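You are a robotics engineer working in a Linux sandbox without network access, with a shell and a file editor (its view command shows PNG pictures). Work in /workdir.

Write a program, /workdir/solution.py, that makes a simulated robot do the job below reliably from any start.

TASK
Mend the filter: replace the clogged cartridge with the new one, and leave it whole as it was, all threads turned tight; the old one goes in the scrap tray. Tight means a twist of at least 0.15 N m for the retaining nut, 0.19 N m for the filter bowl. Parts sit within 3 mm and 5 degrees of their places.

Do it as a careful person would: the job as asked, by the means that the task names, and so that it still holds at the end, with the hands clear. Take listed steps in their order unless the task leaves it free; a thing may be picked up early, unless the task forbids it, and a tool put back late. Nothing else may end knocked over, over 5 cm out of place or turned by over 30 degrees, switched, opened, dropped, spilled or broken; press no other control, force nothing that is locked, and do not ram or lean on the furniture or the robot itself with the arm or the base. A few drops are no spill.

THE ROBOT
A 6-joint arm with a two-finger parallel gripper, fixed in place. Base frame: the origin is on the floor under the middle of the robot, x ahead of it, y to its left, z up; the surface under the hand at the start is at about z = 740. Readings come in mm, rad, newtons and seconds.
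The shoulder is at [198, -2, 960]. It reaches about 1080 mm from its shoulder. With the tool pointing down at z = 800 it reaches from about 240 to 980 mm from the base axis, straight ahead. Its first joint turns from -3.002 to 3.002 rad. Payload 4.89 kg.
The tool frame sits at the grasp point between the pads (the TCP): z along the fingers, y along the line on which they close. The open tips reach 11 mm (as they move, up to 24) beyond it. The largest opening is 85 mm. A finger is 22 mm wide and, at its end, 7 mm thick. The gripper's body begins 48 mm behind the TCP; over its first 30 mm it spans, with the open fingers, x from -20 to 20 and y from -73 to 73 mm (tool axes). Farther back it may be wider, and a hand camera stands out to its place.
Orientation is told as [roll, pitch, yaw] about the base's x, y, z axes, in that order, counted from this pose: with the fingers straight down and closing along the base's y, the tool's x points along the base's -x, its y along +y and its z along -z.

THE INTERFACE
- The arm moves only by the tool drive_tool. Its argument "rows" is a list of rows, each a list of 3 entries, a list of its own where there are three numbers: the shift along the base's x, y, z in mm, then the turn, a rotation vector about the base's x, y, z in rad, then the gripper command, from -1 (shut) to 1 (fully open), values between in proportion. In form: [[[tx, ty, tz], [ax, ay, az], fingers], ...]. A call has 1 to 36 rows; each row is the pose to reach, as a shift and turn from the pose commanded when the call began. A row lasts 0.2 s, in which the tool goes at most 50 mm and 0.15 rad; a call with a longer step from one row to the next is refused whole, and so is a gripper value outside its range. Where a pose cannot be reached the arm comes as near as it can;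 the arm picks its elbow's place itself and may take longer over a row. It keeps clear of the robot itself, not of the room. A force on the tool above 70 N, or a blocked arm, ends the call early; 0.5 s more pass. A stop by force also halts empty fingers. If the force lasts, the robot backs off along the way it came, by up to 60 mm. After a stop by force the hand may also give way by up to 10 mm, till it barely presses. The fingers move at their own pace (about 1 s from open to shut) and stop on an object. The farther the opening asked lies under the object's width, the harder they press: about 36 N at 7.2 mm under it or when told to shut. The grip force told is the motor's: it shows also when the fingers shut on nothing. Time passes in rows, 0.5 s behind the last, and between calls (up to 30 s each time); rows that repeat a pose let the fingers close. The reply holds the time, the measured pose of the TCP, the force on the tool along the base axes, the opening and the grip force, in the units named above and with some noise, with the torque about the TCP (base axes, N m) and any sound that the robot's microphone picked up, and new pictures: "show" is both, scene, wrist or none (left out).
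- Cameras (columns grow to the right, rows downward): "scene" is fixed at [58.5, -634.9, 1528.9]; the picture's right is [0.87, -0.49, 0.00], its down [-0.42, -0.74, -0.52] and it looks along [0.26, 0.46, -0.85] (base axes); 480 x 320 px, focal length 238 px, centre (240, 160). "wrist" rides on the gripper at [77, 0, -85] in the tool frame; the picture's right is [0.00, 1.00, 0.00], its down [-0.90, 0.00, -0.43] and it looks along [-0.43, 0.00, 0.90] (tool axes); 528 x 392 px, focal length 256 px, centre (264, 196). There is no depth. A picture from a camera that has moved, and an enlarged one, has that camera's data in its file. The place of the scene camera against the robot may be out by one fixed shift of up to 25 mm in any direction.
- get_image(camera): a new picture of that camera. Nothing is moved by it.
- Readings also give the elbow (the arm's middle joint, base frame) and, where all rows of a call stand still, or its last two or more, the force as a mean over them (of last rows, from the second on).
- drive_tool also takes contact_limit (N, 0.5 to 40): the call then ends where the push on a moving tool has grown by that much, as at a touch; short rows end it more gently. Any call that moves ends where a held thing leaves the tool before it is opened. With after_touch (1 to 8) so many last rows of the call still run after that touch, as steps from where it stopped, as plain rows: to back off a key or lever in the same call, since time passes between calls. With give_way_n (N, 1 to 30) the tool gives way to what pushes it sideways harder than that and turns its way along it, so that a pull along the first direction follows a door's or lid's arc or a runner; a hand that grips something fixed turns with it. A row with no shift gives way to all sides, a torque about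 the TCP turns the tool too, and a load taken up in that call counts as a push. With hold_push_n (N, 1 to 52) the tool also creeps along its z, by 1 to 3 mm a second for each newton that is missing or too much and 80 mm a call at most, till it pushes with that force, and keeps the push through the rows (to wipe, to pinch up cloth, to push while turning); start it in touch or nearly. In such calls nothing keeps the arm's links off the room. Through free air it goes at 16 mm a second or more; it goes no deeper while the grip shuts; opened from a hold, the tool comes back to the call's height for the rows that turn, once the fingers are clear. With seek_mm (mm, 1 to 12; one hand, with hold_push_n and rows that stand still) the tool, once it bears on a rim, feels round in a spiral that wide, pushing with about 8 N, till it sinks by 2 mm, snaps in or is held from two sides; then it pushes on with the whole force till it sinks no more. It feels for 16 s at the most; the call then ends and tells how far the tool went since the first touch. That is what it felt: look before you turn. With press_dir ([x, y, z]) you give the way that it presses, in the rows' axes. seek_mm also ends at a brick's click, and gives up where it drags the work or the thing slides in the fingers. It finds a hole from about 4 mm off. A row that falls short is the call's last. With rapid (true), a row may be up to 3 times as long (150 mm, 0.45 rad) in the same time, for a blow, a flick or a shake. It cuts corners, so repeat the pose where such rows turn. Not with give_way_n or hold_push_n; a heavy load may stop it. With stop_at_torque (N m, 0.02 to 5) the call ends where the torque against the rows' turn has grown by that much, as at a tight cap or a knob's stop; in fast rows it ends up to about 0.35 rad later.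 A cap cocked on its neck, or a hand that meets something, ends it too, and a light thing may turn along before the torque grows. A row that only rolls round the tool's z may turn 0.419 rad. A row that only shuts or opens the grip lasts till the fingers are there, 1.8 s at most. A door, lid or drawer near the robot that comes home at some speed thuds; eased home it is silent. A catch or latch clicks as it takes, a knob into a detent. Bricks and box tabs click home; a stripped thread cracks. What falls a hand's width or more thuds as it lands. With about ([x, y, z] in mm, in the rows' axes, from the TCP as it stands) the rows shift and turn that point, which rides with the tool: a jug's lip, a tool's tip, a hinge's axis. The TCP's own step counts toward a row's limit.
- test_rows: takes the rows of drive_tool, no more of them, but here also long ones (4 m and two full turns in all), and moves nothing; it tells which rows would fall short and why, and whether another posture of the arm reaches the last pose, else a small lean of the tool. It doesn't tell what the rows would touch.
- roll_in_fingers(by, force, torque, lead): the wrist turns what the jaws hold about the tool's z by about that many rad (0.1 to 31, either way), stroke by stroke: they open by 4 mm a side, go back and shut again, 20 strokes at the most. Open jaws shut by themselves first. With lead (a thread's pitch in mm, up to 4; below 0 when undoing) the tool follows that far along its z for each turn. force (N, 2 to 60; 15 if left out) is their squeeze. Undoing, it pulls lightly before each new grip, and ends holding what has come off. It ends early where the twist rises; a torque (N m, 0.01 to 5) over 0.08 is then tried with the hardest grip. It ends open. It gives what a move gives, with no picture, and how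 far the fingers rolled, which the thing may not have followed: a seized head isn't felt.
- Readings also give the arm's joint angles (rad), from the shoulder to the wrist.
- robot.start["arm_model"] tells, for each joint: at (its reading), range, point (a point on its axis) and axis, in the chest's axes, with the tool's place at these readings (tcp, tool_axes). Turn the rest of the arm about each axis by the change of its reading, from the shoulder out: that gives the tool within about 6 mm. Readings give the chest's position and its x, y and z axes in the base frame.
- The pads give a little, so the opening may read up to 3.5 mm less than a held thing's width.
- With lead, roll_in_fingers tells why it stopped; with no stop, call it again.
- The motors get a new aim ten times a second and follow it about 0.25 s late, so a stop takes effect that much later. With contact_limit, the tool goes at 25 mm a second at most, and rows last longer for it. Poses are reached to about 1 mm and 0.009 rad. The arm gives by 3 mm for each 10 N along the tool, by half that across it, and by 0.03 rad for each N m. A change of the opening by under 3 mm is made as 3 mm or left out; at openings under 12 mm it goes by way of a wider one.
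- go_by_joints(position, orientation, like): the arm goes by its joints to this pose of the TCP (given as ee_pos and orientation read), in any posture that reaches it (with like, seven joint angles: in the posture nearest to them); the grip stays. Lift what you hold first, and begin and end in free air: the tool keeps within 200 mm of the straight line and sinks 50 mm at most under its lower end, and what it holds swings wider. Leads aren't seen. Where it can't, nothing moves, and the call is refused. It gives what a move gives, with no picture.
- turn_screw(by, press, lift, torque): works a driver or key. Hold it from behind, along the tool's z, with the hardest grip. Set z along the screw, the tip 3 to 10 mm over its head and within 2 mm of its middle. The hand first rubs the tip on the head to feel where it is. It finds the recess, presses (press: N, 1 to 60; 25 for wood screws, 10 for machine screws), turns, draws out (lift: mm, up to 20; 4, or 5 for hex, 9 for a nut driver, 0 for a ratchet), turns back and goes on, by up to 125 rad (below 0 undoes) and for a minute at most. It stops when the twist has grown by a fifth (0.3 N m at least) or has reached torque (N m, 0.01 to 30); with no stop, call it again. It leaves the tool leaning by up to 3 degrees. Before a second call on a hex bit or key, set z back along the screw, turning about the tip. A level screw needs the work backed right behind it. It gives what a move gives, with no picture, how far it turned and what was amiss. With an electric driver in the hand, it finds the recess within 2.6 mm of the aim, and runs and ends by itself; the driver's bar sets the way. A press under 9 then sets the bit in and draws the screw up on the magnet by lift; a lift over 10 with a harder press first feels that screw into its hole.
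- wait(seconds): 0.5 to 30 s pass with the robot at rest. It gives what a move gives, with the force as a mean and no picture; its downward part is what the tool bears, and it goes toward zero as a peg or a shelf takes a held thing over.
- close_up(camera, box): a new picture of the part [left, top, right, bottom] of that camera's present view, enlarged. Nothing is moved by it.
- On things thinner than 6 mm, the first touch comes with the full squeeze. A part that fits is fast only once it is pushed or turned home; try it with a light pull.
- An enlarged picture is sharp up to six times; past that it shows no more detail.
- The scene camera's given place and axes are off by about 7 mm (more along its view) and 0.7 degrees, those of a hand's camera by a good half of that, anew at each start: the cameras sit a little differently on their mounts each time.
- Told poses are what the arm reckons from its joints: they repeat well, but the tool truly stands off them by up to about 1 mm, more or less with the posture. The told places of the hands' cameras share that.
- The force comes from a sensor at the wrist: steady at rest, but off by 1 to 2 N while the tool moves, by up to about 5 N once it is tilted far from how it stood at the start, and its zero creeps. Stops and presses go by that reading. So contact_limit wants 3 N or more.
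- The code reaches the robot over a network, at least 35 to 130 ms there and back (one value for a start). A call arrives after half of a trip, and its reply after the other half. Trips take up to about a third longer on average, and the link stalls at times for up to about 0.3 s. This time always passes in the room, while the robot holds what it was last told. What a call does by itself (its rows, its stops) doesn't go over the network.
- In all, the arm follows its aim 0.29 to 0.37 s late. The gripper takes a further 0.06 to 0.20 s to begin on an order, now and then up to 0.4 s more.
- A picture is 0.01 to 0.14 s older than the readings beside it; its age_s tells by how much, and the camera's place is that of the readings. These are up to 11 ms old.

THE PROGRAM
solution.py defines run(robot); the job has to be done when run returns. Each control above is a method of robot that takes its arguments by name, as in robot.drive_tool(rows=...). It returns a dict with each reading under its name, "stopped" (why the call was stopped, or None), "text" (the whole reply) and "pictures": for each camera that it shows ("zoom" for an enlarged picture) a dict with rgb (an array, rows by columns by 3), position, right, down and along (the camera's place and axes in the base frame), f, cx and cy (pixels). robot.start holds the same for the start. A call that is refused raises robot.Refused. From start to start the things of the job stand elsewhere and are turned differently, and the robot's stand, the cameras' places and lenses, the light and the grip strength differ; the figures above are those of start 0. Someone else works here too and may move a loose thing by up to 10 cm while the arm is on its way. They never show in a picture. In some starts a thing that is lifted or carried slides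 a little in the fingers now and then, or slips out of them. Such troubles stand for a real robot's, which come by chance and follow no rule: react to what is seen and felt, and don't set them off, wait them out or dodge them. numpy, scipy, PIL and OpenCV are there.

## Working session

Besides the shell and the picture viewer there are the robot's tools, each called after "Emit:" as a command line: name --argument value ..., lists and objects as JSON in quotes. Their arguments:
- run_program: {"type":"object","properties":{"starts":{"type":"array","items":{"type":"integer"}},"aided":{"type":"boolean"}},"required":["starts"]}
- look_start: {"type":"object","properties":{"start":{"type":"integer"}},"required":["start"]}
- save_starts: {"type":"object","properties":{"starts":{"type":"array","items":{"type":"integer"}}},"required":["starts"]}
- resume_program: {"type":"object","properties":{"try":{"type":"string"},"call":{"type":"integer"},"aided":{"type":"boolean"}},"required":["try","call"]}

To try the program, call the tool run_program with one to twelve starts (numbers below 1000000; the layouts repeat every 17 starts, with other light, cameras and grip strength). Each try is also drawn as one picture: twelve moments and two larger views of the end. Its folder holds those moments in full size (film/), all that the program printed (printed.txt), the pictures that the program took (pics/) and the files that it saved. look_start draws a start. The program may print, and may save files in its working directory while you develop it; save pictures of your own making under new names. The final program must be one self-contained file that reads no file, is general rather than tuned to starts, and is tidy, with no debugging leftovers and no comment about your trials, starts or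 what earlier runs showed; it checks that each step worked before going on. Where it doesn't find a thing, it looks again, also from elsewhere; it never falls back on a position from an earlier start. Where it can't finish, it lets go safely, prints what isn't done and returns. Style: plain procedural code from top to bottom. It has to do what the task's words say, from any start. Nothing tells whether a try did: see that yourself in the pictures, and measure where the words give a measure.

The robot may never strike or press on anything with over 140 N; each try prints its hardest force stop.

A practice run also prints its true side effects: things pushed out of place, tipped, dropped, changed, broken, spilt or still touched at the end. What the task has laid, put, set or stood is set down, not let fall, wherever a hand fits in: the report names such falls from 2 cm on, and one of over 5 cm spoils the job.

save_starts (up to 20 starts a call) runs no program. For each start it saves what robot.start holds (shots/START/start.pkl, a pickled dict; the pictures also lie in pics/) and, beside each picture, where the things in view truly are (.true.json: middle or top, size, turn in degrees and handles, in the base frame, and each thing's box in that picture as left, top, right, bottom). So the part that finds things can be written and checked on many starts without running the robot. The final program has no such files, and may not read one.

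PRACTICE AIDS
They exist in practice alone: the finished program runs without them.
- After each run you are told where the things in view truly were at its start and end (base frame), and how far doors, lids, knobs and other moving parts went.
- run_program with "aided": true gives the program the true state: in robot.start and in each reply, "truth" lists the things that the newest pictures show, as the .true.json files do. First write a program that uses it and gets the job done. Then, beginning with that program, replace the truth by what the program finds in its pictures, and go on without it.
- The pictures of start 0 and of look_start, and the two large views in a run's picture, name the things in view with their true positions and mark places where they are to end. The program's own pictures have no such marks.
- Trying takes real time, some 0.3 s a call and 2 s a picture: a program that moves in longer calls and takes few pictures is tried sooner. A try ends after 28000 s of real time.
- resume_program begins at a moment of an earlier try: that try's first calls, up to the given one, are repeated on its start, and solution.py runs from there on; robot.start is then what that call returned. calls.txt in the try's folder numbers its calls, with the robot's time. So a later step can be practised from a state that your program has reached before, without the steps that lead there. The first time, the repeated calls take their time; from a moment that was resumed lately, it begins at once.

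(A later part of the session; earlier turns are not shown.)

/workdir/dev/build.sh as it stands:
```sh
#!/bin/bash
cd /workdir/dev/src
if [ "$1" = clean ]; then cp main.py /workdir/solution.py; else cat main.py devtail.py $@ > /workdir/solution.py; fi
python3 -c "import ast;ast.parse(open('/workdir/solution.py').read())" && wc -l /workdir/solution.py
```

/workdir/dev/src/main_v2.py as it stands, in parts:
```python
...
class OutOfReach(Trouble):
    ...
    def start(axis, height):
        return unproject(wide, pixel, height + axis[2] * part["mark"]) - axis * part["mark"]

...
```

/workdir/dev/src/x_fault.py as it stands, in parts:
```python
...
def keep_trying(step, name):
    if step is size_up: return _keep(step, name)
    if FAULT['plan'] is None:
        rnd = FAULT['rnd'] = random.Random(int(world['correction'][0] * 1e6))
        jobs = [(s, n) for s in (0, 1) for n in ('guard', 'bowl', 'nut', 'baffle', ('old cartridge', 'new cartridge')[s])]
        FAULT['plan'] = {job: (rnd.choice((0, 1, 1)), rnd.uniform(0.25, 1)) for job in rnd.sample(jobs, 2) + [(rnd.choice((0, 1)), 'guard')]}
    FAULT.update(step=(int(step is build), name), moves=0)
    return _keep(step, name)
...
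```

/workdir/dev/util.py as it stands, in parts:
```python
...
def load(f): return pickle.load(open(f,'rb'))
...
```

Emit:
run_program --starts '[200,201,202,203,204,205,206,207,208,209,210,211]' --aided false

```text
start 200: the program ran to its end; ended at 1275 s after 524 calls; force stops 0; side effects: none; picture: runs/043_start200/film.png
truly, at the start (base frame, mm): cartridge middle [697.0, 608.0, 757.0], turned -81.0 degrees; filter bowl middle [600.0, 570.0, 840.0], turned -90.0 degrees; bowl guard middle [600.0, 570.0, 836.0], turned -90.0 degrees; scrap tray top [563.0, 330.0, 744.0], turned -5.0 degrees
truly, at the end (base frame, mm): cartridge middle [600.0, 570.0, 824.0], turned -48.0 degrees; retaining nut middle [600.0, 570.0, 860.0], turned 151.0 degrees; filter bowl middle [600.0, 570.0, 840.0], turned -143.0 degrees; bowl guard middle [600.0, 570.0, 836.0], turned -90.0 degrees; clogged cartridge middle [564.0, 330.0, 761.0], turned -81.0 degrees; scrap tray top [563.0, 330.0, 744.0], turned -5.0 degrees; leaflet middle [871.0, 546.0, 873.0], turned -99.0 degrees; scrap tray middle [563.0, 330.0, 752.0], turned -5.0 degrees
Trying again: the new cartridge is no longer where it was.
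Trying again: the new cartridge slipped out of the fingers.
Trying again: the baffle has shifted in the fingers.
Trying again: the baffle slipped out of the fingers.
The filter has its new cartridge and is whole and tight; the old one is in the tray.

start 201: the program ran to its end; ended at 1246 s after 493 calls; force stops 0; side effects: none; picture: runs/043_start201/film.png
truly, at the start (base frame, mm): cartridge middle [348.0, -585.0, 757.0], turned 100.0 degrees; bowl guard middle [520.0, -700.0, 836.0], turned 180.0 degrees; scrap tray top [276.0, -750.0, 744.0], turned -155.0 degrees
truly, at the end (base frame, mm): cartridge middle [520.0, -700.0, 824.0], turned 84.0 degrees; retaining nut middle [520.0, -700.0, 860.0], turned 66.0 degrees; filter bowl middle [520.0, -700.0, 840.0], turned 137.0 degrees; bowl guard middle [520.0, -700.0, 836.0], turned 179.0 degrees; clogged cartridge middle [276.0, -751.0, 761.0], turned 163.0 degrees; scrap tray top [276.0, -750.0, 744.0], turned -155.0 degrees; leaflet middle [527.0, -970.0, 873.0], turned 179.0 degrees; scrap tray middle [276.0, -750.0, 752.0], turned -155.0 degrees
Trying again: the nut is no longer where it was.
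The filter has its new cartridge and is whole and tight; the old one is in the tray.

start 202: the program ran to its end; ended at 1219 s after 486 calls; force stops 0; side effects: none; picture: runs/043_start202/film.png
truly, at the start (base frame, mm): cartridge middle [190.0, -738.0, 757.0], turned -51.0 degrees; filter bowl middle [420.0, -650.0, 840.0], turned 180.0 degrees; bowl guard middle [420.0, -650.0, 836.0], turned 180.0 degrees; scrap tray top [238.0, -574.0, 744.0], turned 111.0 degrees; solenoid valve middle [-500.0, -695.0, 770.0], turned -172.0 degrees
truly, at the end (base frame, mm): cartridge middle [420.0, -650.0, 824.0], turned -33.0 degrees; retaining nut middle [420.0, -650.0, 860.0], turned -147.0 degrees; filter bowl middle [420.0, -650.0, 840.0], turned 132.0 degrees; bowl guard middle [420.0, -650.0, 836.0], turned -180.0 degrees; clogged cartridge middle [240.0, -574.0, 761.0], turned -133.0 degrees; scrap tray top [238.0, -574.0, 744.0], turned 111.0 degrees; leaflet middle [523.0, -879.0, 873.0], turned 167.0 degrees; scrap tray middle [238.0, -574.0, 752.0], turned 111.0 degrees
The filter has its new cartridge and is whole and tight; the old one is in the tray.

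start 203: the program ran to its end; ended at 1173 s after 479 calls; force stops 0; side effects: none; picture: runs/043_start203/film.png
truly, at the start (base frame, mm): cartridge middle [342.0, -791.0, 757.0], turned -145.0 degrees; filter bowl middle [520.0, -750.0, 840.0], turned 180.0 degrees; bowl guard middle [520.0, -750.0, 836.0], turned -180.0 degrees; scrap tray top [265.0, -663.0, 744.0], turned -123.0 degrees; scrap tray middle [265.0, -663.0, 752.0], turned -123.0 degrees
truly, at the end (base frame, mm): cartridge middle [520.0, -750.0, 824.0], turned -133.0 degrees; retaining nut middle [520.0, -750.0, 860.0], turned 69.0 degrees; filter bowl middle [520.0, -750.0, 840.0], turned 134.0 degrees; bowl guard middle [520.0, -750.0, 836.0], turned -180.0 degrees; clogged cartridge middle [266.0, -664.0, 761.0], turned 167.0 degrees; scrap tray top [265.0, -663.0, 744.0], turned -123.0 degrees; leaflet middle [535.0, -1033.0, 873.0], turned 177.0 degrees; scrap tray middle [265.0, -663.0, 752.0], turned -123.0 degrees
The filter has its new cartridge and is whole and tight; the old one is in the tray.

start 204: the program ran to its end; ended at 1175 s after 479 calls; force stops 0; side effects: none; picture: runs/043_start204/film.png
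truly, at the start (base frame, mm): cartridge middle [485.0, -663.0, 757.0], turned 47.0 degrees; bowl guard middle [620.0, -650.0, 836.0], turned 180.0 degrees; scrap tray top [333.0, -592.0, 744.0], turned 154.0 degrees; scrap tray middle [333.0, -592.0, 752.0], turned 154.0 degrees
truly, at the end (base frame, mm): retaining nut middle [620.0, -650.0, 860.0], turned 66.0 degrees; filter bowl middle [620.0, -650.0, 840.0], turned 131.0 degrees; bowl guard middle [620.0, -650.0, 836.0], turned 179.0 degrees; clogged cartridge middle [334.0, -593.0, 761.0], turned 142.0 degrees; scrap tray top [333.0, -592.0, 744.0], turned 154.0 degrees; leaflet middle [571.0, -900.0, 873.0], turned -172.0 degrees; scrap tray middle [333.0, -592.0, 752.0], turned 154.0 degrees
The filter has its new cartridge and is whole and tight; the old one is in the tray.

start 205: the program ran to its end; ended at 1192 s after 481 calls; force stops 0; side effects: none; picture: runs/043_start205/film.png
truly, at the start (base frame, mm): cartridge middle [257.0, -619.0, 757.0], turned 70.0 degrees; filter bowl middle [470.0, -700.0, 840.0], turned 180.0 degrees; bowl guard middle [470.0, -700.0, 836.0], turned 180.0 degrees; scrap tray top [264.0, -734.0, 744.0], turned -178.0 degrees
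truly, at the end (base frame, mm): cartridge middle [470.0, -700.0, 824.0], turned 80.0 degrees; retaining nut middle [470.0, -700.0, 860.0], turned 61.0 degrees; filter bowl middle [470.0, -700.0, 840.0], turned 133.0 degrees; bowl guard middle [470.0, -700.0, 836.0], turned 180.0 degrees; clogged cartridge middle [263.0, -735.0, 761.0], turned 146.0 degrees; scrap tray top [264.0, -734.0, 744.0], turned -178.0 degrees; scrap tray middle [264.0, -734.0, 752.0], turned -178.0 degrees; leaflet middle [402.0, -1014.0, 873.0], turned -180.0 degrees
The filter has its new cartridge and is whole and tight; the old one is in the tray.

start 206: the program ran to its end; ended at 729 s after 362 calls; force stops 0; side effects: none; picture: runs/043_start206/film.png
truly, at the start (base frame, mm): cartridge middle [389.0, -553.0, 757.0], turned 143.0 degrees; bowl guard middle [470.0, -700.0, 836.0], turned -180.0 degrees; scrap tray top [223.0, -675.0, 744.0], turned -147.0 degrees; scrap tray middle [223.0, -675.0, 752.0], turned -147.0 degrees
truly, at the end (base frame, mm): cartridge middle [389.0, -553.0, 757.0], turned 143.0 degrees; baffle middle [470.0, -700.0, 846.0], turned -180.0 degrees; retaining nut middle [768.0, -756.0, 748.0], turned -12.0 degrees; filter bowl middle [350.0, -620.0, 790.0], turned -53.0 degrees; bowl guard middle [470.0, -560.0, 786.0], turned -174.0 degrees; clogged cartridge middle [470.0, -700.0, 824.0], turned -180.0 degrees; scrap tray top [223.0, -675.0, 744.0], turned -147.0 degrees
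Trying again: the nut slipped out of the fingers.
Trying again: the nut is nowhere to be seen.
Trying again: the nut is nowhere to be seen.
Trying again: the nut is nowhere to be seen.
Trying again: the nut is nowhere to be seen.
Trying again: the nut is nowhere to be seen.
Trying again: the nut is nowhere to be seen.
Trying again: the nut is nowhere to be seen.
Stopped because the nut is nowhere to be seen. Not done: taking off the nut, taking off the baffle, taking off the old cartridge, fitting the new cartridge, fitting the baffle, fitting the nut, fitting the bowl, fitting the guard.

start 207: the program ran to its end; ended at 1247 s after 492 calls; force stops 0; side effects: none; picture: runs/043_start207/film.png
truly, at the start (base frame, mm): cartridge middle [438.0, -584.0, 757.0], turned 170.0 degrees; bowl guard middle [620.0, -650.0, 836.0], turned 180.0 degrees; scrap tray top [405.0, -698.0, 744.0], turned 162.0 degrees
truly, at the end (base frame, mm): retaining nut middle [620.0, -650.0, 860.0], turned 65.0 degrees; filter bowl middle [620.0, -650.0, 840.0], turned 131.0 degrees; bowl guard middle [620.0, -650.0, 836.0], turned 179.0 degrees; clogged cartridge middle [406.0, -699.0, 761.0], turned 144.0 degrees; scrap tray top [405.0, -698.0, 744.0], turned 162.0 degrees; leaflet middle [626.0, -892.0, 873.0], turned 177.0 degrees; scrap tray middle [405.0, -698.0, 752.0], turned 162.0 degrees
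Trying again: the baffle is no longer where it was.
The filter has its new cartridge and is whole and tight; the old one is in the tray.

start 208: the program ran to its end; ended at 1221 s after 480 calls; force stops 0; side effects: none; picture: runs/043_start208/film.png
truly, at the start (base frame, mm): bowl guard middle [520.0, -700.0, 836.0], turned 180.0 degrees; scrap tray top [223.0, -602.0, 744.0], turned 54.0 degrees
truly, at the end (base frame, mm): cartridge middle [520.0, -700.0, 824.0], turned -89.0 degrees; retaining nut middle [520.0, -700.0, 860.0], turned 53.0 degrees; filter bowl middle [520.0, -700.0, 840.0], turned 133.0 degrees; bowl guard middle [520.0, -700.0, 836.0], turned -180.0 degrees; scrap tray top [223.0, -602.0, 744.0], turned 54.0 degrees; leaflet middle [484.0, -898.0, 873.0], turned -178.0 degrees; scrap tray middle [223.0, -602.0, 752.0], turned 54.0 degrees
The filter has its new cartridge and is whole and tight; the old one is in the tray.

start 209: the program ran to its end; ended at 1190 s after 479 calls; force stops 0; side effects: none; picture: runs/043_start209/film.png
truly, at the start (base frame, mm): cartridge middle [536.0, 321.0, 757.0], turned 111.0 degrees; filter bowl middle [600.0, 470.0, 840.0], turned -90.0 degrees; bowl guard middle [600.0, 470.0, 836.0], turned -90.0 degrees; scrap tray top [614.0, 193.0, 744.0], turned 64.0 degrees
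truly, at the end (base frame, mm): cartridge middle [600.0, 470.0, 824.0], turned 165.0 degrees; retaining nut middle [600.0, 470.0, 860.0], turned 152.0 degrees; filter bowl middle [600.0, 470.0, 840.0], turned -141.0 degrees; bowl guard middle [600.0, 470.0, 836.0], turned -90.0 degrees; clogged cartridge middle [615.0, 195.0, 761.0], turned -122.0 degrees; scrap tray top [614.0, 193.0, 744.0], turned 64.0 degrees; leaflet middle [889.0, 502.0, 873.0], turned -86.0 degrees; scrap tray middle [614.0, 193.0, 752.0], turned 64.0 degrees
The filter has its new cartridge and is whole and tight; the old one is in the tray.

start 210: the program ran to its end; ended at 1192 s after 480 calls; force stops 0; side effects: none; picture: runs/043_start210/film.png
truly, at the start (base frame, mm): cartridge middle [480.0, 388.0, 757.0], turned -19.0 degrees; filter bowl middle [600.0, 570.0, 840.0], turned -90.0 degrees; bowl guard middle [600.0, 570.0, 836.0], turned -90.0 degrees; clogged cartridge middle [600.0, 570.0, 824.0], turned -90.0 degrees; scrap tray top [618.0, 235.0, 744.0], turned 17.0 degrees; scrap tray middle [618.0, 235.0, 752.0], turned 17.0 degrees
truly, at the end (base frame, mm): cartridge middle [600.0, 571.0, 824.0], turned -15.0 degrees; retaining nut middle [600.0, 570.0, 860.0], turned 158.0 degrees; filter bowl middle [600.0, 570.0, 840.0], turned -138.0 degrees; bowl guard middle [600.0, 570.0, 836.0], turned -90.0 degrees; clogged cartridge middle [619.0, 236.0, 761.0], turned -55.0 degrees; scrap tray top [618.0, 235.0, 744.0], turned 17.0 degrees; leaflet middle [844.0, 634.0, 873.0], turned -103.0 degrees; scrap tray middle [618.0, 235.0, 752.0], turned 17.0 degrees
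The filter has its new cartridge and is whole and tight; the old one is in the tray.

start 211: the program ran to its end; ended at 1181 s after 479 calls; force stops 0; side effects: none; picture: runs/043_start211/film.png
truly, at the start (base frame, mm): cartridge middle [414.0, -685.0, 757.0], turned 143.0 degrees; filter bowl middle [520.0, -650.0, 840.0], turned 180.0 degrees; bowl guard middle [520.0, -650.0, 836.0], turned 180.0 degrees; scrap tray top [276.0, -503.0, 744.0], turned -175.0 degrees; scrap tray middle [276.0, -503.0, 752.0], turned -175.0 degrees
truly, at the end (base frame, mm): cartridge middle [520.0, -650.0, 824.0], turned 93.0 degrees; retaining nut middle [520.0, -650.0, 860.0], turned 62.0 degrees; filter bowl middle [520.0, -650.0, 840.0], turned 128.0 degrees; bowl guard middle [520.0, -650.0, 836.0], turned -180.0 degrees; clogged cartridge middle [277.0, -503.0, 761.0], turned 170.0 degrees; scrap tray top [276.0, -503.0, 744.0], turned -175.0 degrees; leaflet middle [585.0, -922.0, 873.0], turned 171.0 degrees; scrap tray middle [276.0, -503.0, 752.0], turned -175.0 degrees
The filter has its new cartridge and is whole and tight; the old one is in the tray.
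```

View /workdir/runs/043_start206/film.png

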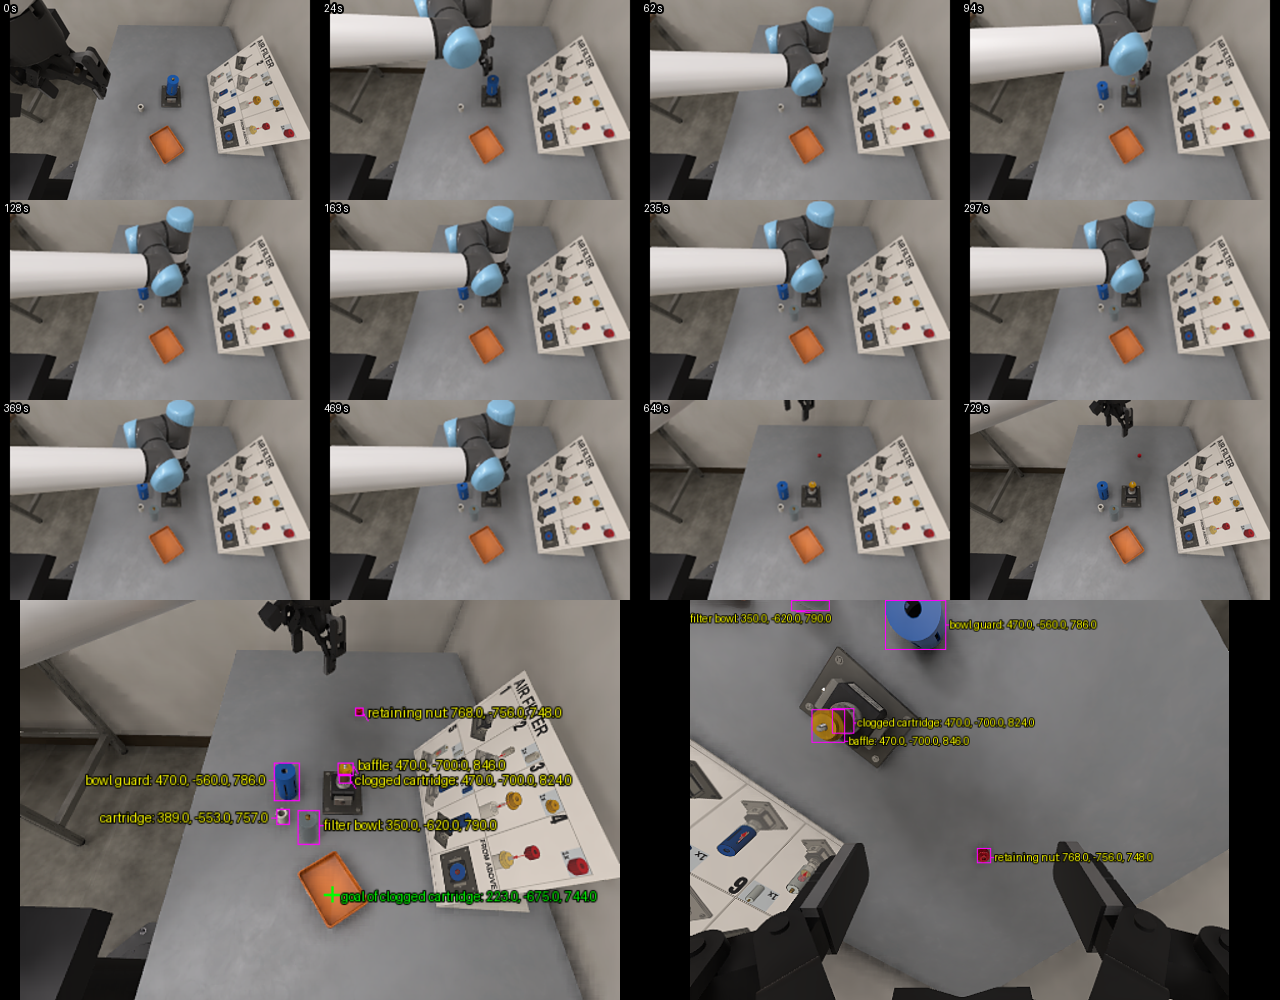

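```bash
cd /workdir; sed -n 175,215p runs/043_start206/calls.txt | tr '\n' ';'; python3 - <<'E'
import pickle,glob
s=pickle.load(open(sorted(glob.glob('shots/*/start.pkl'))[0],'rb'))
m=s['arm_model']; print({k:(v if k!='joints' else None) for k,v in m.items()} if isinstance(m,dict) else m)
for j in m.get('joints',[]): print(j)
E
```

```text
175 452.0 s drive_tool;176 453.4 s drive_tool;177 454.7 s drive_tool;178 456.5 s drive_tool;179 461.9 s drive_tool;180 463.8 s drive_tool;181 469.2 s drive_tool;182 470.6 s drive_tool;183 473.5 s drive_tool;184 475.3 s drive_tool;185 478.2 s drive_tool;186 480.1 s drive_tool;187 480.2 s close_up;188 482.9 s drive_tool;189 482.9 s get_image;190 485.4 s drive_tool;191 485.4 s get_image;192 488.3 s drive_tool;193 488.4 s get_image;194 490.9 s drive_tool;195 490.9 s get_image;196 493.6 s drive_tool;197 493.7 s get_image;198 496.9 s drive_tool;199 497.0 s get_image;200 499.4 s drive_tool;201 499.5 s get_image;202 502.3 s drive_tool;203 502.4 s get_image;204 505.1 s drive_tool;205 505.1 s get_image;206 507.9 s drive_tool;207 508.0 s get_image;208 511.4 s drive_tool;209 511.5 s close_up;210 514.1 s drive_tool;211 514.2 s get_image;212 516.6 s drive_tool;213 516.7 s get_image;214 519.5 s drive_tool;215 519.6 s get_image;{'at': [-1.58249, -0.00192, 0.0, 1.61879, 1.61809, 1.57097, -1.58284], 'range': [[-2.96706, 2.96706], [-1.65806, 1.95477], [0.0, 0.0], [0.03491, 2.86234], [-1.15192, 4.76475], [-2.96706, 2.96706], [-3.05433, 3.05433]], 'point': [[60.0, 0.0, 0.0], [198.0, -1.6, 0.0], [198.0, -1.6, 0.0], [67.0, 0.8, 425.0], [62.4, -390.8, 407.0], [189.4, -392.3, 407.0], [188.2, -492.4, 307.1]], 'axis': [[0.0, 0.0, 1.0], [0.9999, -0.0118, 0.0], [0.0, 0.0, 0.0], [0.9999, -0.0118, 0.0], [-0.9999, 0.0118, 0.0], [0.0118, 0.9999, -0.0012], [-0.0002,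 -0.0012, -1.0]], 'slides': [False, False, False, False, False, False, False], 'tcp': [188.2, -492.6, 165.0], 'tool_axes': [[-1.0, -0.0003, 0.0002], [-0.0003, 1.0, -0.0012], [-0.0002, -0.0012, -1.0]]}
```

```bash
cd /workdir/dev; sed -i "s/for job in rnd.sample(jobs, 2) + \[(rnd.choice((0, 1)), 'guard')\]}/for job in rnd.sample(jobs, 4)}/" src/x_fault.py; grep -n "rnd.sample" src/x_fault.py; ./build.sh x_fault.py; rm -rf ../runs/00[1-9]_* 2>/dev/null
```

```text
9:        FAULT['plan'] = {job: (rnd.choice((0, 1, 1)), rnd.uniform(0.25, 1)) for job in rnd.sample(jobs, 4)}
1325 /workdir/solution.py
```

Emit:
run_program --starts '[300,301,302,303,304,305,306,307,308,309,310,311]' --aided true

```text
start 300: the program ran to its end; ended at 1423 s after 562 calls; force stops 0; side effects: none; picture: runs/044_start300/film.png
truly, at the start (base frame, mm): cartridge middle [398.0, -544.0, 757.0], turned -18.0 degrees; bowl guard middle [470.0, -650.0, 836.0], turned 180.0 degrees; scrap tray top [174.0, -715.0, 744.0], turned 154.0 degrees
truly, at the end (base frame, mm): retaining nut middle [470.0, -650.0, 860.0], turned 84.0 degrees; filter bowl middle [470.0, -650.0, 840.0], turned 134.0 degrees; bowl guard middle [470.0, -650.0, 836.0], turned 178.0 degrees; clogged cartridge middle [174.0, -717.0, 761.0], turned 137.0 degrees; scrap tray top [174.0, -715.0, 744.0], turned 154.0 degrees; leaflet middle [508.0, -901.0, 873.0], turned 166.0 degrees; scrap tray middle [174.0, -715.0, 752.0], turned 154.0 degrees
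FAULT (0, 'baffle') [  0.   0. 161.] call 201
Trying again: the baffle slipped out of the fingers.
FAULT (1, 'nut') [-141.  161.  172.] call 288
Trying again: the nut slipped out of the fingers.
FAULT (1, 'guard') [ -0. 140. 189.] call 486
Trying again: the guard slipped out of the fingers.
The filter has its new cartridge and is whole and tight; the old one is in the tray.
calls 562 cpu 49

start 301: the program ran to its end; ended at 1387 s after 566 calls; force stops 0; side effects: none; picture: runs/044_start301/film.png
truly, at the start (base frame, mm): cartridge middle [513.0, 273.0, 757.0], turned 53.0 degrees; bowl guard middle [600.0, 470.0, 836.0], turned -90.0 degrees; scrap tray top [641.0, 176.0, 744.0], turned -94.0 degrees; scrap tray middle [641.0, 176.0, 752.0], turned -94.0 degrees
truly, at the end (base frame, mm): cartridge middle [600.0, 470.0, 824.0], turned 41.0 degrees; retaining nut middle [600.0, 470.0, 860.0], turned 161.0 degrees; filter bowl middle [600.0, 470.0, 840.0], turned -132.0 degrees; bowl guard middle [600.0, 470.0, 836.0], turned -89.0 degrees; clogged cartridge middle [643.0, 178.0, 761.0], turned -113.0 degrees; scrap tray top [641.0, 176.0, 744.0], turned -94.0 degrees; leaflet middle [819.0, 355.0, 873.0], turned -91.0 degrees; scrap tray middle [641.0, 176.0, 752.0], turned -94.0 degrees
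FAULT (0, 'bowl') [  0.   0. 203.] call 88
Trying again: the bowl slipped out of the fingers.
FAULT (1, 'baffle') [-62. -17. 178.] call 272
Trying again: the baffle slipped out of the fingers.
Trying again: the nut has shifted in the fingers.
FAULT (1, 'bowl') [-141.   20.  195.] call 462
Trying again: the bowl slipped out of the fingers.
The filter has its new cartridge and is whole and tight; the old one is in the tray.
calls 566 cpu 27

start 302: the program ran to its end; ended at 923 s after 467 calls; force stops 0; side effects: af nut on the floor; picture: runs/044_start302/film.png
truly, at the start (base frame, mm): cartridge middle [696.0, 608.0, 757.0], turned -81.0 degrees; bowl guard middle [600.0, 570.0, 836.0], turned -90.0 degrees; scrap tray top [563.0, 330.0, 744.0], turned -5.0 degrees; scrap tray middle [563.0, 330.0, 752.0], turned -5.0 degrees
truly, at the end (base frame, mm): cartridge middle [600.0, 570.0, 824.0], turned -90.0 degrees; baffle middle [600.0, 570.0, 846.0], turned -92.0 degrees; filter bowl middle [459.0, 589.0, 790.0], turned 49.0 degrees; bowl guard middle [500.0, 470.0, 786.0], turned -85.0 degrees; clogged cartridge middle [564.0, 330.0, 761.0], turned -81.0 degrees; scrap tray top [563.0, 330.0, 744.0], turned -5.0 degrees; leaflet middle [871.0, 547.0, 873.0], turned -99.0 degrees
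FAULT (0, 'baffle') [  0.   0. 160.] call 200
Trying again: the baffle slipped out of the fingers.
FAULT (1, 'nut') [ -5.  -1. 176.] call 288
Trying again: the nut slipped out of the fingers.
Trying again: the nut is nowhere to be seen.
Trying again: the nut is nowhere to be seen.
Trying again: the nut is nowhere to be seen.
Trying again: the nut is nowhere to be seen.
Trying again: the nut is nowhere to be seen.
Trying again: the nut is nowhere to be seen.
Trying again: the nut is nowhere to be seen.
Stopped because the nut is nowhere to be seen. Not done: fitting the nut, fitting the bowl, fitting the guard.
calls 467 cpu 21

start 303: the program ran to its end; ended at 1539 s after 611 calls; force stops 0; side effects: af worn was dropped, not set down; picture: runs/044_start303/film.png
truly, at the start (base frame, mm): cartridge middle [348.0, -585.0, 757.0], turned 100.0 degrees; bowl guard middle [520.0, -700.0, 836.0], turned 180.0 degrees; scrap tray top [276.0, -750.0, 744.0], turned -155.0 degrees
truly, at the end (base frame, mm): cartridge middle [520.0, -700.0, 824.0], turned -17.0 degrees; retaining nut middle [520.0, -700.0, 860.0], turned 66.0 degrees; filter bowl middle [520.0, -700.0, 840.0], turned 137.0 degrees; bowl guard middle [520.0, -700.0, 836.0], turned -1.0 degrees; clogged cartridge middle [275.0, -749.0, 761.0], turned -123.0 degrees; scrap tray top [276.0, -750.0, 744.0], turned -155.0 degrees; leaflet middle [527.0, -970.0, 873.0], turned 179.0 degrees; scrap tray middle [276.0, -750.0, 752.0], turned -155.0 degrees
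FAULT (0, 'baffle') [  0.   0. 159.] call 200
Trying again: the baffle slipped out of the fingers.
FAULT (0, 'old cartridge') [-215.  -39.  212.] call 227
Trying again: the old cartridge slipped out of the fingers.
FAULT (1, 'new cartridge') [-59.  40. 187.] call 266
Trying again: the new cartridge slipped out of the fingers.
Trying again: the new cartridge is no longer where it was.
FAULT (1, 'guard') [-41.  62. 245.] call 532
Trying again: the guard slipped out of the fingers.
The filter has its new cartridge and is whole and tight; the old one is in the tray.
calls 611 cpu 49

start 304: the program ran to its end; ended at 1516 s after 627 calls; force stops 0; side effects: none; picture: runs/044_start304/film.png
truly, at the start (base frame, mm): cartridge middle [190.0, -738.0, 757.0], turned -51.0 degrees; bowl guard middle [420.0, -650.0, 836.0], turned 180.0 degrees; scrap tray top [238.0, -574.0, 744.0], turned 111.0 degrees
truly, at the end (base frame, mm): cartridge middle [420.0, -650.0, 824.0], turned -33.0 degrees; retaining nut middle [420.0, -650.0, 860.0], turned 61.0 degrees; filter bowl middle [420.0, -650.0, 840.0], turned 135.0 degrees; bowl guard middle [420.0, -650.0, 836.0], turned -121.0 degrees; clogged cartridge middle [238.0, -575.0, 761.0], turned -143.0 degrees; leaflet middle [523.0, -879.0, 873.0], turned 167.0 degrees; scrap tray middle [238.0, -574.0, 752.0], turned 111.0 degrees
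FAULT (0, 'guard') [ -8.  56. 245.] call 39
Trying again: the guard slipped out of the fingers.
Trying again: the guard slipped out of the fingers.
FAULT (1, 'baffle') [-120.  220.   99.] call 296
Trying again: the baffle slipped out of the fingers.
FAULT (1, 'bowl') [-59. 119. 186.] call 450
Trying again: the bowl slipped out of the fingers.
FAULT (1, 'guard') [ 53. 156. 177.] call 531
Trying again: the guard slipped out of the fingers.
Trying again: the guard slipped out of the fingers.
The filter has its new cartridge and is whole and tight; the old one is in the tray.
calls 627 cpu 56

start 305: the program ran to its end; ended at 1323 s after 528 calls; force stops 0; side effects: none; picture: runs/044_start305/film.png
truly, at the start (base frame, mm): cartridge middle [342.0, -791.0, 757.0], turned -145.0 degrees; filter bowl middle [520.0, -750.0, 840.0], turned 180.0 degrees; bowl guard middle [520.0, -750.0, 836.0], turned 180.0 degrees; scrap tray top [265.0, -663.0, 744.0], turned -123.0 degrees; solenoid valve middle [-400.0, -795.0, 770.0], turned -172.0 degrees
truly, at the end (base frame, mm): cartridge middle [520.0, -750.0, 824.0], turned -133.0 degrees; retaining nut middle [520.0, -750.0, 860.0], turned 129.0 degrees; filter bowl middle [520.0, -750.0, 840.0], turned 136.0 degrees; bowl guard middle [520.0, -750.0, 836.0], turned -180.0 degrees; clogged cartridge middle [266.0, -665.0, 761.0], turned 167.0 degrees; scrap tray top [265.0, -663.0, 744.0], turned -123.0 degrees; leaflet middle [535.0, -1033.0, 873.0], turned 177.0 degrees; scrap tray middle [265.0, -663.0, 752.0], turned -123.0 degrees
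FAULT (0, 'bowl') [  0.   0. 177.] call 88
Trying again: the bowl slipped out of the fingers.
FAULT (0, 'nut') [-57. 211. 176.] call 199
Trying again: the nut slipped out of the fingers.
FAULT (0, 'baffle') [-92. 115. 178.] call 216
Trying again: the baffle slipped out of the fingers.
FAULT (1, 'bowl') [ 20. 139. 125.] call 424
Trying again: the bowl slipped out of the fingers.
The filter has its new cartridge and is whole and tight; the old one is in the tray.
calls 528 cpu 43

start 306: the program ran to its end; ended at 1472 s after 616 calls; force stops 0; side effects: none; picture: runs/044_start306/film.png
truly, at the start (base frame, mm): bowl guard middle [620.0, -650.0, 836.0], turned 180.0 degrees; scrap tray top [333.0, -592.0, 744.0], turned 154.0 degrees
truly, at the end (base frame, mm): retaining nut middle [620.0, -650.0, 860.0], turned 74.0 degrees; filter bowl middle [620.0, -650.0, 840.0], turned -17.0 degrees; bowl guard middle [620.0, -650.0, 836.0], turned 179.0 degrees; clogged cartridge middle [334.0, -594.0, 761.0], turned 143.0 degrees; scrap tray top [333.0, -592.0, 744.0], turned 154.0 degrees; leaflet middle [571.0, -900.0, 873.0], turned -172.0 degrees; scrap tray middle [333.0, -592.0, 752.0], turned 154.0 degrees
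FAULT (0, 'bowl') [  8.  55. 235.] call 89
Trying again: the bowl slipped out of the fingers.
FAULT (1, 'baffle') [-39. 201. 174.] call 305
Trying again: the baffle slipped out of the fingers.
FAULT (1, 'nut') [ 21. 141. 106.] call 342
Trying again: the nut slipped out of the fingers.
FAULT (1, 'guard') [-73.  74. 245.] call 541
Trying again: the guard slipped out of the fingers.
The filter has its new cartridge and is whole and tight; the old one is in the tray.
calls 616 cpu 48

start 307: the program ran to its end; ended at 1305 s after 527 calls; force stops 0; side effects: none; picture: runs/044_start307/film.png
truly, at the start (base frame, mm): cartridge middle [257.0, -619.0, 757.0], turned 70.0 degrees; bowl guard middle [470.0, -700.0, 836.0], turned 180.0 degrees; scrap tray top [264.0, -734.0, 744.0], turned -178.0 degrees
truly, at the end (base frame, mm): retaining nut middle [470.0, -700.0, 860.0], turned -166.0 degrees; filter bowl middle [470.0, -700.0, 840.0], turned -156.0 degrees; bowl guard middle [470.0, -700.0, 836.0], turned -152.0 degrees; clogged cartridge middle [265.0, -736.0, 761.0], turned 166.0 degrees; scrap tray top [264.0, -734.0, 744.0], turned -178.0 degrees; scrap tray middle [264.0, -734.0, 752.0], turned -178.0 degrees; leaflet middle [402.0, -1014.0, 873.0], turned -180.0 degrees
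FAULT (0, 'bowl') [ 17. 119. 225.] call 87
Trying again: the bowl slipped out of the fingers.
FAULT (0, 'baffle') [  0.   0. 161.] call 206
Trying again: the baffle slipped out of the fingers.
FAULT (1, 'new cartridge') [-136.   51.  187.] call 254
Trying again: the new cartridge slipped out of the fingers.
FAULT (1, 'guard') [-11.  18. 245.] call 511
Trying again: the guard slipped out of the fingers.
The filter has its new cartridge and is whole and tight; the old one is in the tray.
calls 527 cpu 25

start 308: the program ran to its end; ended at 2111 s after 850 calls; force stops 0; side effects: none; picture: runs/044_start308/film.png
truly, at the start (base frame, mm): cartridge middle [389.0, -553.0, 757.0], turned 143.0 degrees; bowl guard middle [470.0, -700.0, 836.0], turned 180.0 degrees; scrap tray top [223.0, -675.0, 744.0], turned -147.0 degrees
truly, at the end (base frame, mm): cartridge middle [470.0, -700.0, 824.0], turned 130.0 degrees; baffle middle [470.0, -699.0, 846.0], turned 90.0 degrees; retaining nut middle [470.0, -700.0, 860.0], turned 1.0 degrees; filter bowl middle [470.0, -700.0, 840.0], turned 132.0 degrees; bowl guard middle [370.0, -600.0, 786.0], turned 156.0 degrees; clogged cartridge middle [224.0, -675.0, 761.0], turned 164.0 degrees; scrap tray top [223.0, -675.0, 744.0], turned -147.0 degrees; scrap tray middle [223.0, -675.0, 752.0], turned -147.0 degrees; leaflet middle [399.0, -995.0, 873.0], turned 178.0 degrees
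FAULT (0, 'guard') [  0.  54. 245.] call 39
Trying again: the guard slipped out of the fingers.
FAULT (1, 'baffle') [-97. -27. 178.] call 303
Trying again: the baffle slipped out of the fingers.
Trying again: the nut is no longer where it was.
FAULT (1, 'nut') [-111.   21.  118.] call 348
Trying again: the nut slipped out of the fingers.
FAULT (1, 'guard') [ 84.  52. 245.] call 602
Trying again: the guard slipped out of the fingers.
Trying again: the guard did not go onto the filter.
Trying again: the guard did not go onto the filter.
Trying again: the guard did not go onto the filter.
Trying again: the guard did not go onto the filter.
Trying again: the guard has shifted in the fingers.
Trying again: the guard did not go onto the filter.
Trying again: the guard did not go onto the filter.
Stopped because the guard has shifted in the fingers. Not done: fitting the guard.
calls 850 cpu 89

start 309: the program ran to its end; ended at 1670 s after 690 calls; force stops 0; side effects: none; picture: runs/044_start309/film.png
truly, at the start (base frame, mm): cartridge middle [438.0, -584.0, 757.0], turned 170.0 degrees; bowl guard middle [620.0, -650.0, 836.0], turned 180.0 degrees; scrap tray top [405.0, -698.0, 744.0], turned 162.0 degrees
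truly, at the end (base frame, mm): retaining nut middle [620.0, -650.0, 860.0], turned -31.0 degrees; filter bowl middle [620.0, -650.0, 840.0], turned 120.0 degrees; bowl guard middle [620.0, -650.0, 836.0], turned 0.0 degrees; clogged cartridge middle [406.0, -699.0, 761.0], turned 143.0 degrees; scrap tray top [405.0, -698.0, 744.0], turned 162.0 degrees; leaflet middle [626.0, -892.0, 873.0], turned 177.0 degrees; scrap tray middle [405.0, -698.0, 752.0], turned 162.0 degrees
FAULT (0, 'bowl') [  0.   0. 197.] call 86
Trying again: the bowl slipped out of the fingers.
FAULT (0, 'nut') [-50. 182. 176.] call 196
Trying again: the nut slipped out of the fingers.
FAULT (1, 'baffle') [ -0.   1. 178.] call 349
Trying again: the baffle slipped out of the fingers.
FAULT (1, 'guard') [-160.  141.  226.] call 611
Trying again: the guard slipped out of the fingers.
The filter has its new cartridge and is whole and tight; the old one is in the tray.
calls 690 cpu 54

start 310: the program ran to its end; ended at 1555 s after 641 calls; force stops 0; side effects: none; picture: runs/044_start310/film.png
truly, at the start (base frame, mm): cartridge middle [351.0, -665.0, 757.0], turned -132.0 degrees; bowl guard middle [520.0, -700.0, 836.0], turned 180.0 degrees; scrap tray top [223.0, -602.0, 744.0], turned 54.0 degrees
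truly, at the end (base frame, mm): cartridge middle [520.0, -700.0, 824.0], turned -100.0 degrees; retaining nut middle [520.0, -700.0, 860.0], turned 74.0 degrees; filter bowl middle [520.0, -700.0, 840.0], turned -173.0 degrees; bowl guard middle [520.0, -700.0, 836.0], turned -179.0 degrees; clogged cartridge middle [224.0, -603.0, 761.0], turned 164.0 degrees; scrap tray top [223.0, -602.0, 744.0], turned 54.0 degrees; leaflet middle [484.0, -898.0, 873.0], turned -178.0 degrees; scrap tray middle [223.0, -602.0, 752.0], turned 54.0 degrees
FAULT (0, 'baffle') [  0.   0. 176.] call 200
Trying again: the baffle slipped out of the fingers.
FAULT (1, 'baffle') [-79.  98. 178.] call 267
Trying again: the baffle slipped out of the fingers.
FAULT (1, 'nut') [-32. 119. 176.] call 324
Trying again: the nut slipped out of the fingers.
FAULT (1, 'bowl') [-72. 132. 222.] call 477
Trying again: the bowl slipped out of the fingers.
Trying again: the bowl has shifted in the fingers.
The filter has its new cartridge and is whole and tight; the old one is in the tray.
calls 641 cpu 53

start 311: the program ran to its end; ended at 841 s after 437 calls; force stops 0; side effects: none; picture: runs/044_start311/film.png
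truly, at the start (base frame, mm): cartridge middle [536.0, 321.0, 757.0], turned 111.0 degrees; bowl guard middle [600.0, 470.0, 836.0], turned -90.0 degrees; scrap tray top [614.0, 193.0, 744.0], turned 64.0 degrees; scrap tray middle [614.0, 193.0, 752.0], turned 64.0 degrees
truly, at the end (base frame, mm): cartridge middle [600.0, 471.0, 824.0], turned 61.0 degrees; baffle middle [482.0, 907.0, 745.0], turned 131.0 degrees; retaining nut middle [640.0, 329.0, 748.0], turned -165.0 degrees; filter bowl middle [460.0, 510.0, 790.0], turned 52.0 degrees; bowl guard middle [480.0, 390.0, 786.0], turned -89.0 degrees; clogged cartridge middle [615.0, 193.0, 761.0], turned -122.0 degrees; scrap tray top [614.0, 193.0, 744.0], turned 64.0 degrees; leaflet middle [889.0, 503.0, 873.0], turned -86.0 degrees
FAULT (1, 'baffle') [-22.  44. 178.] call 258
Trying again: the baffle slipped out of the fingers.
Trying again: the baffle is nowhere to be seen.
Trying again: the baffle is nowhere to be seen.
Trying again: the baffle is nowhere to be seen.
Trying again: the baffle is nowhere to be seen.
Trying again: the baffle is nowhere to be seen.
Trying again: the baffle is nowhere to be seen.
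Trying again: the baffle is nowhere to be seen.
Stopped because the baffle is nowhere to be seen. Not done: fitting the baffle, fitting the nut, fitting the bowl, fitting the guard.
calls 437 cpu 21
```

```bash
cd /workdir; ls; ls dev dev/src; cat dev/build.sh; ls runs | tail -30; wc -l dev/src/main.py; cmp dev/src/main.py dev/src/main_v4.py && echo same
```

```text
dev
pics
runs
shots
solution.py
start0
tools_show.py
dev:
base.py
build.sh
ed.py
eye.py
fix010.pkl
mont.py
src
stat.py
t_bare.py
t_bowl.py
t_cal.py
t_col.py
t_col2.py
t_dim.py
t_h.py
t_hand.py
t_map.py
t_multi.py
t_near.py
t_nut.py
t_on.py
t_pat.py
t_plain.py
t_rest.py
t_rough.py
t_see.py
t_turn.py
t_win.py
t_win2.py
t_zoom.py
util.py
vis.py

dev/src:
devtail.py
main.py
main_v1.py
main_v2.py
main_v3.py
main_v4.py
x_capture.py
x_drop.py
x_fault.py
x_probe.py
x_resume.py
x_short.py
x_wound.py
#!/bin/bash
cd /workdir/dev/src
if [ "$1" = clean ]; then cp main.py /workdir/solution.py; else cat main.py devtail.py $@ > /workdir/solution.py; fi
python3 -c "import ast;ast.parse(open('/workdir/solution.py').read())" && wc -l /workdir/solution.py
040_start23
041_start8
042_start118
042_start23
042_start24
042_start8
043_start200
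043_start201
043_start202
043_start203
043_start204
043_start205
043_start206
043_start207
043_start208
043_start209
043_start210
043_start211
044_start300
044_start301
044_start302
044_start303
044_start304
044_start305
044_start306
044_start307
044_start308
044_start309
044_start310
044_start311
1232 dev/src/main.py
same
```

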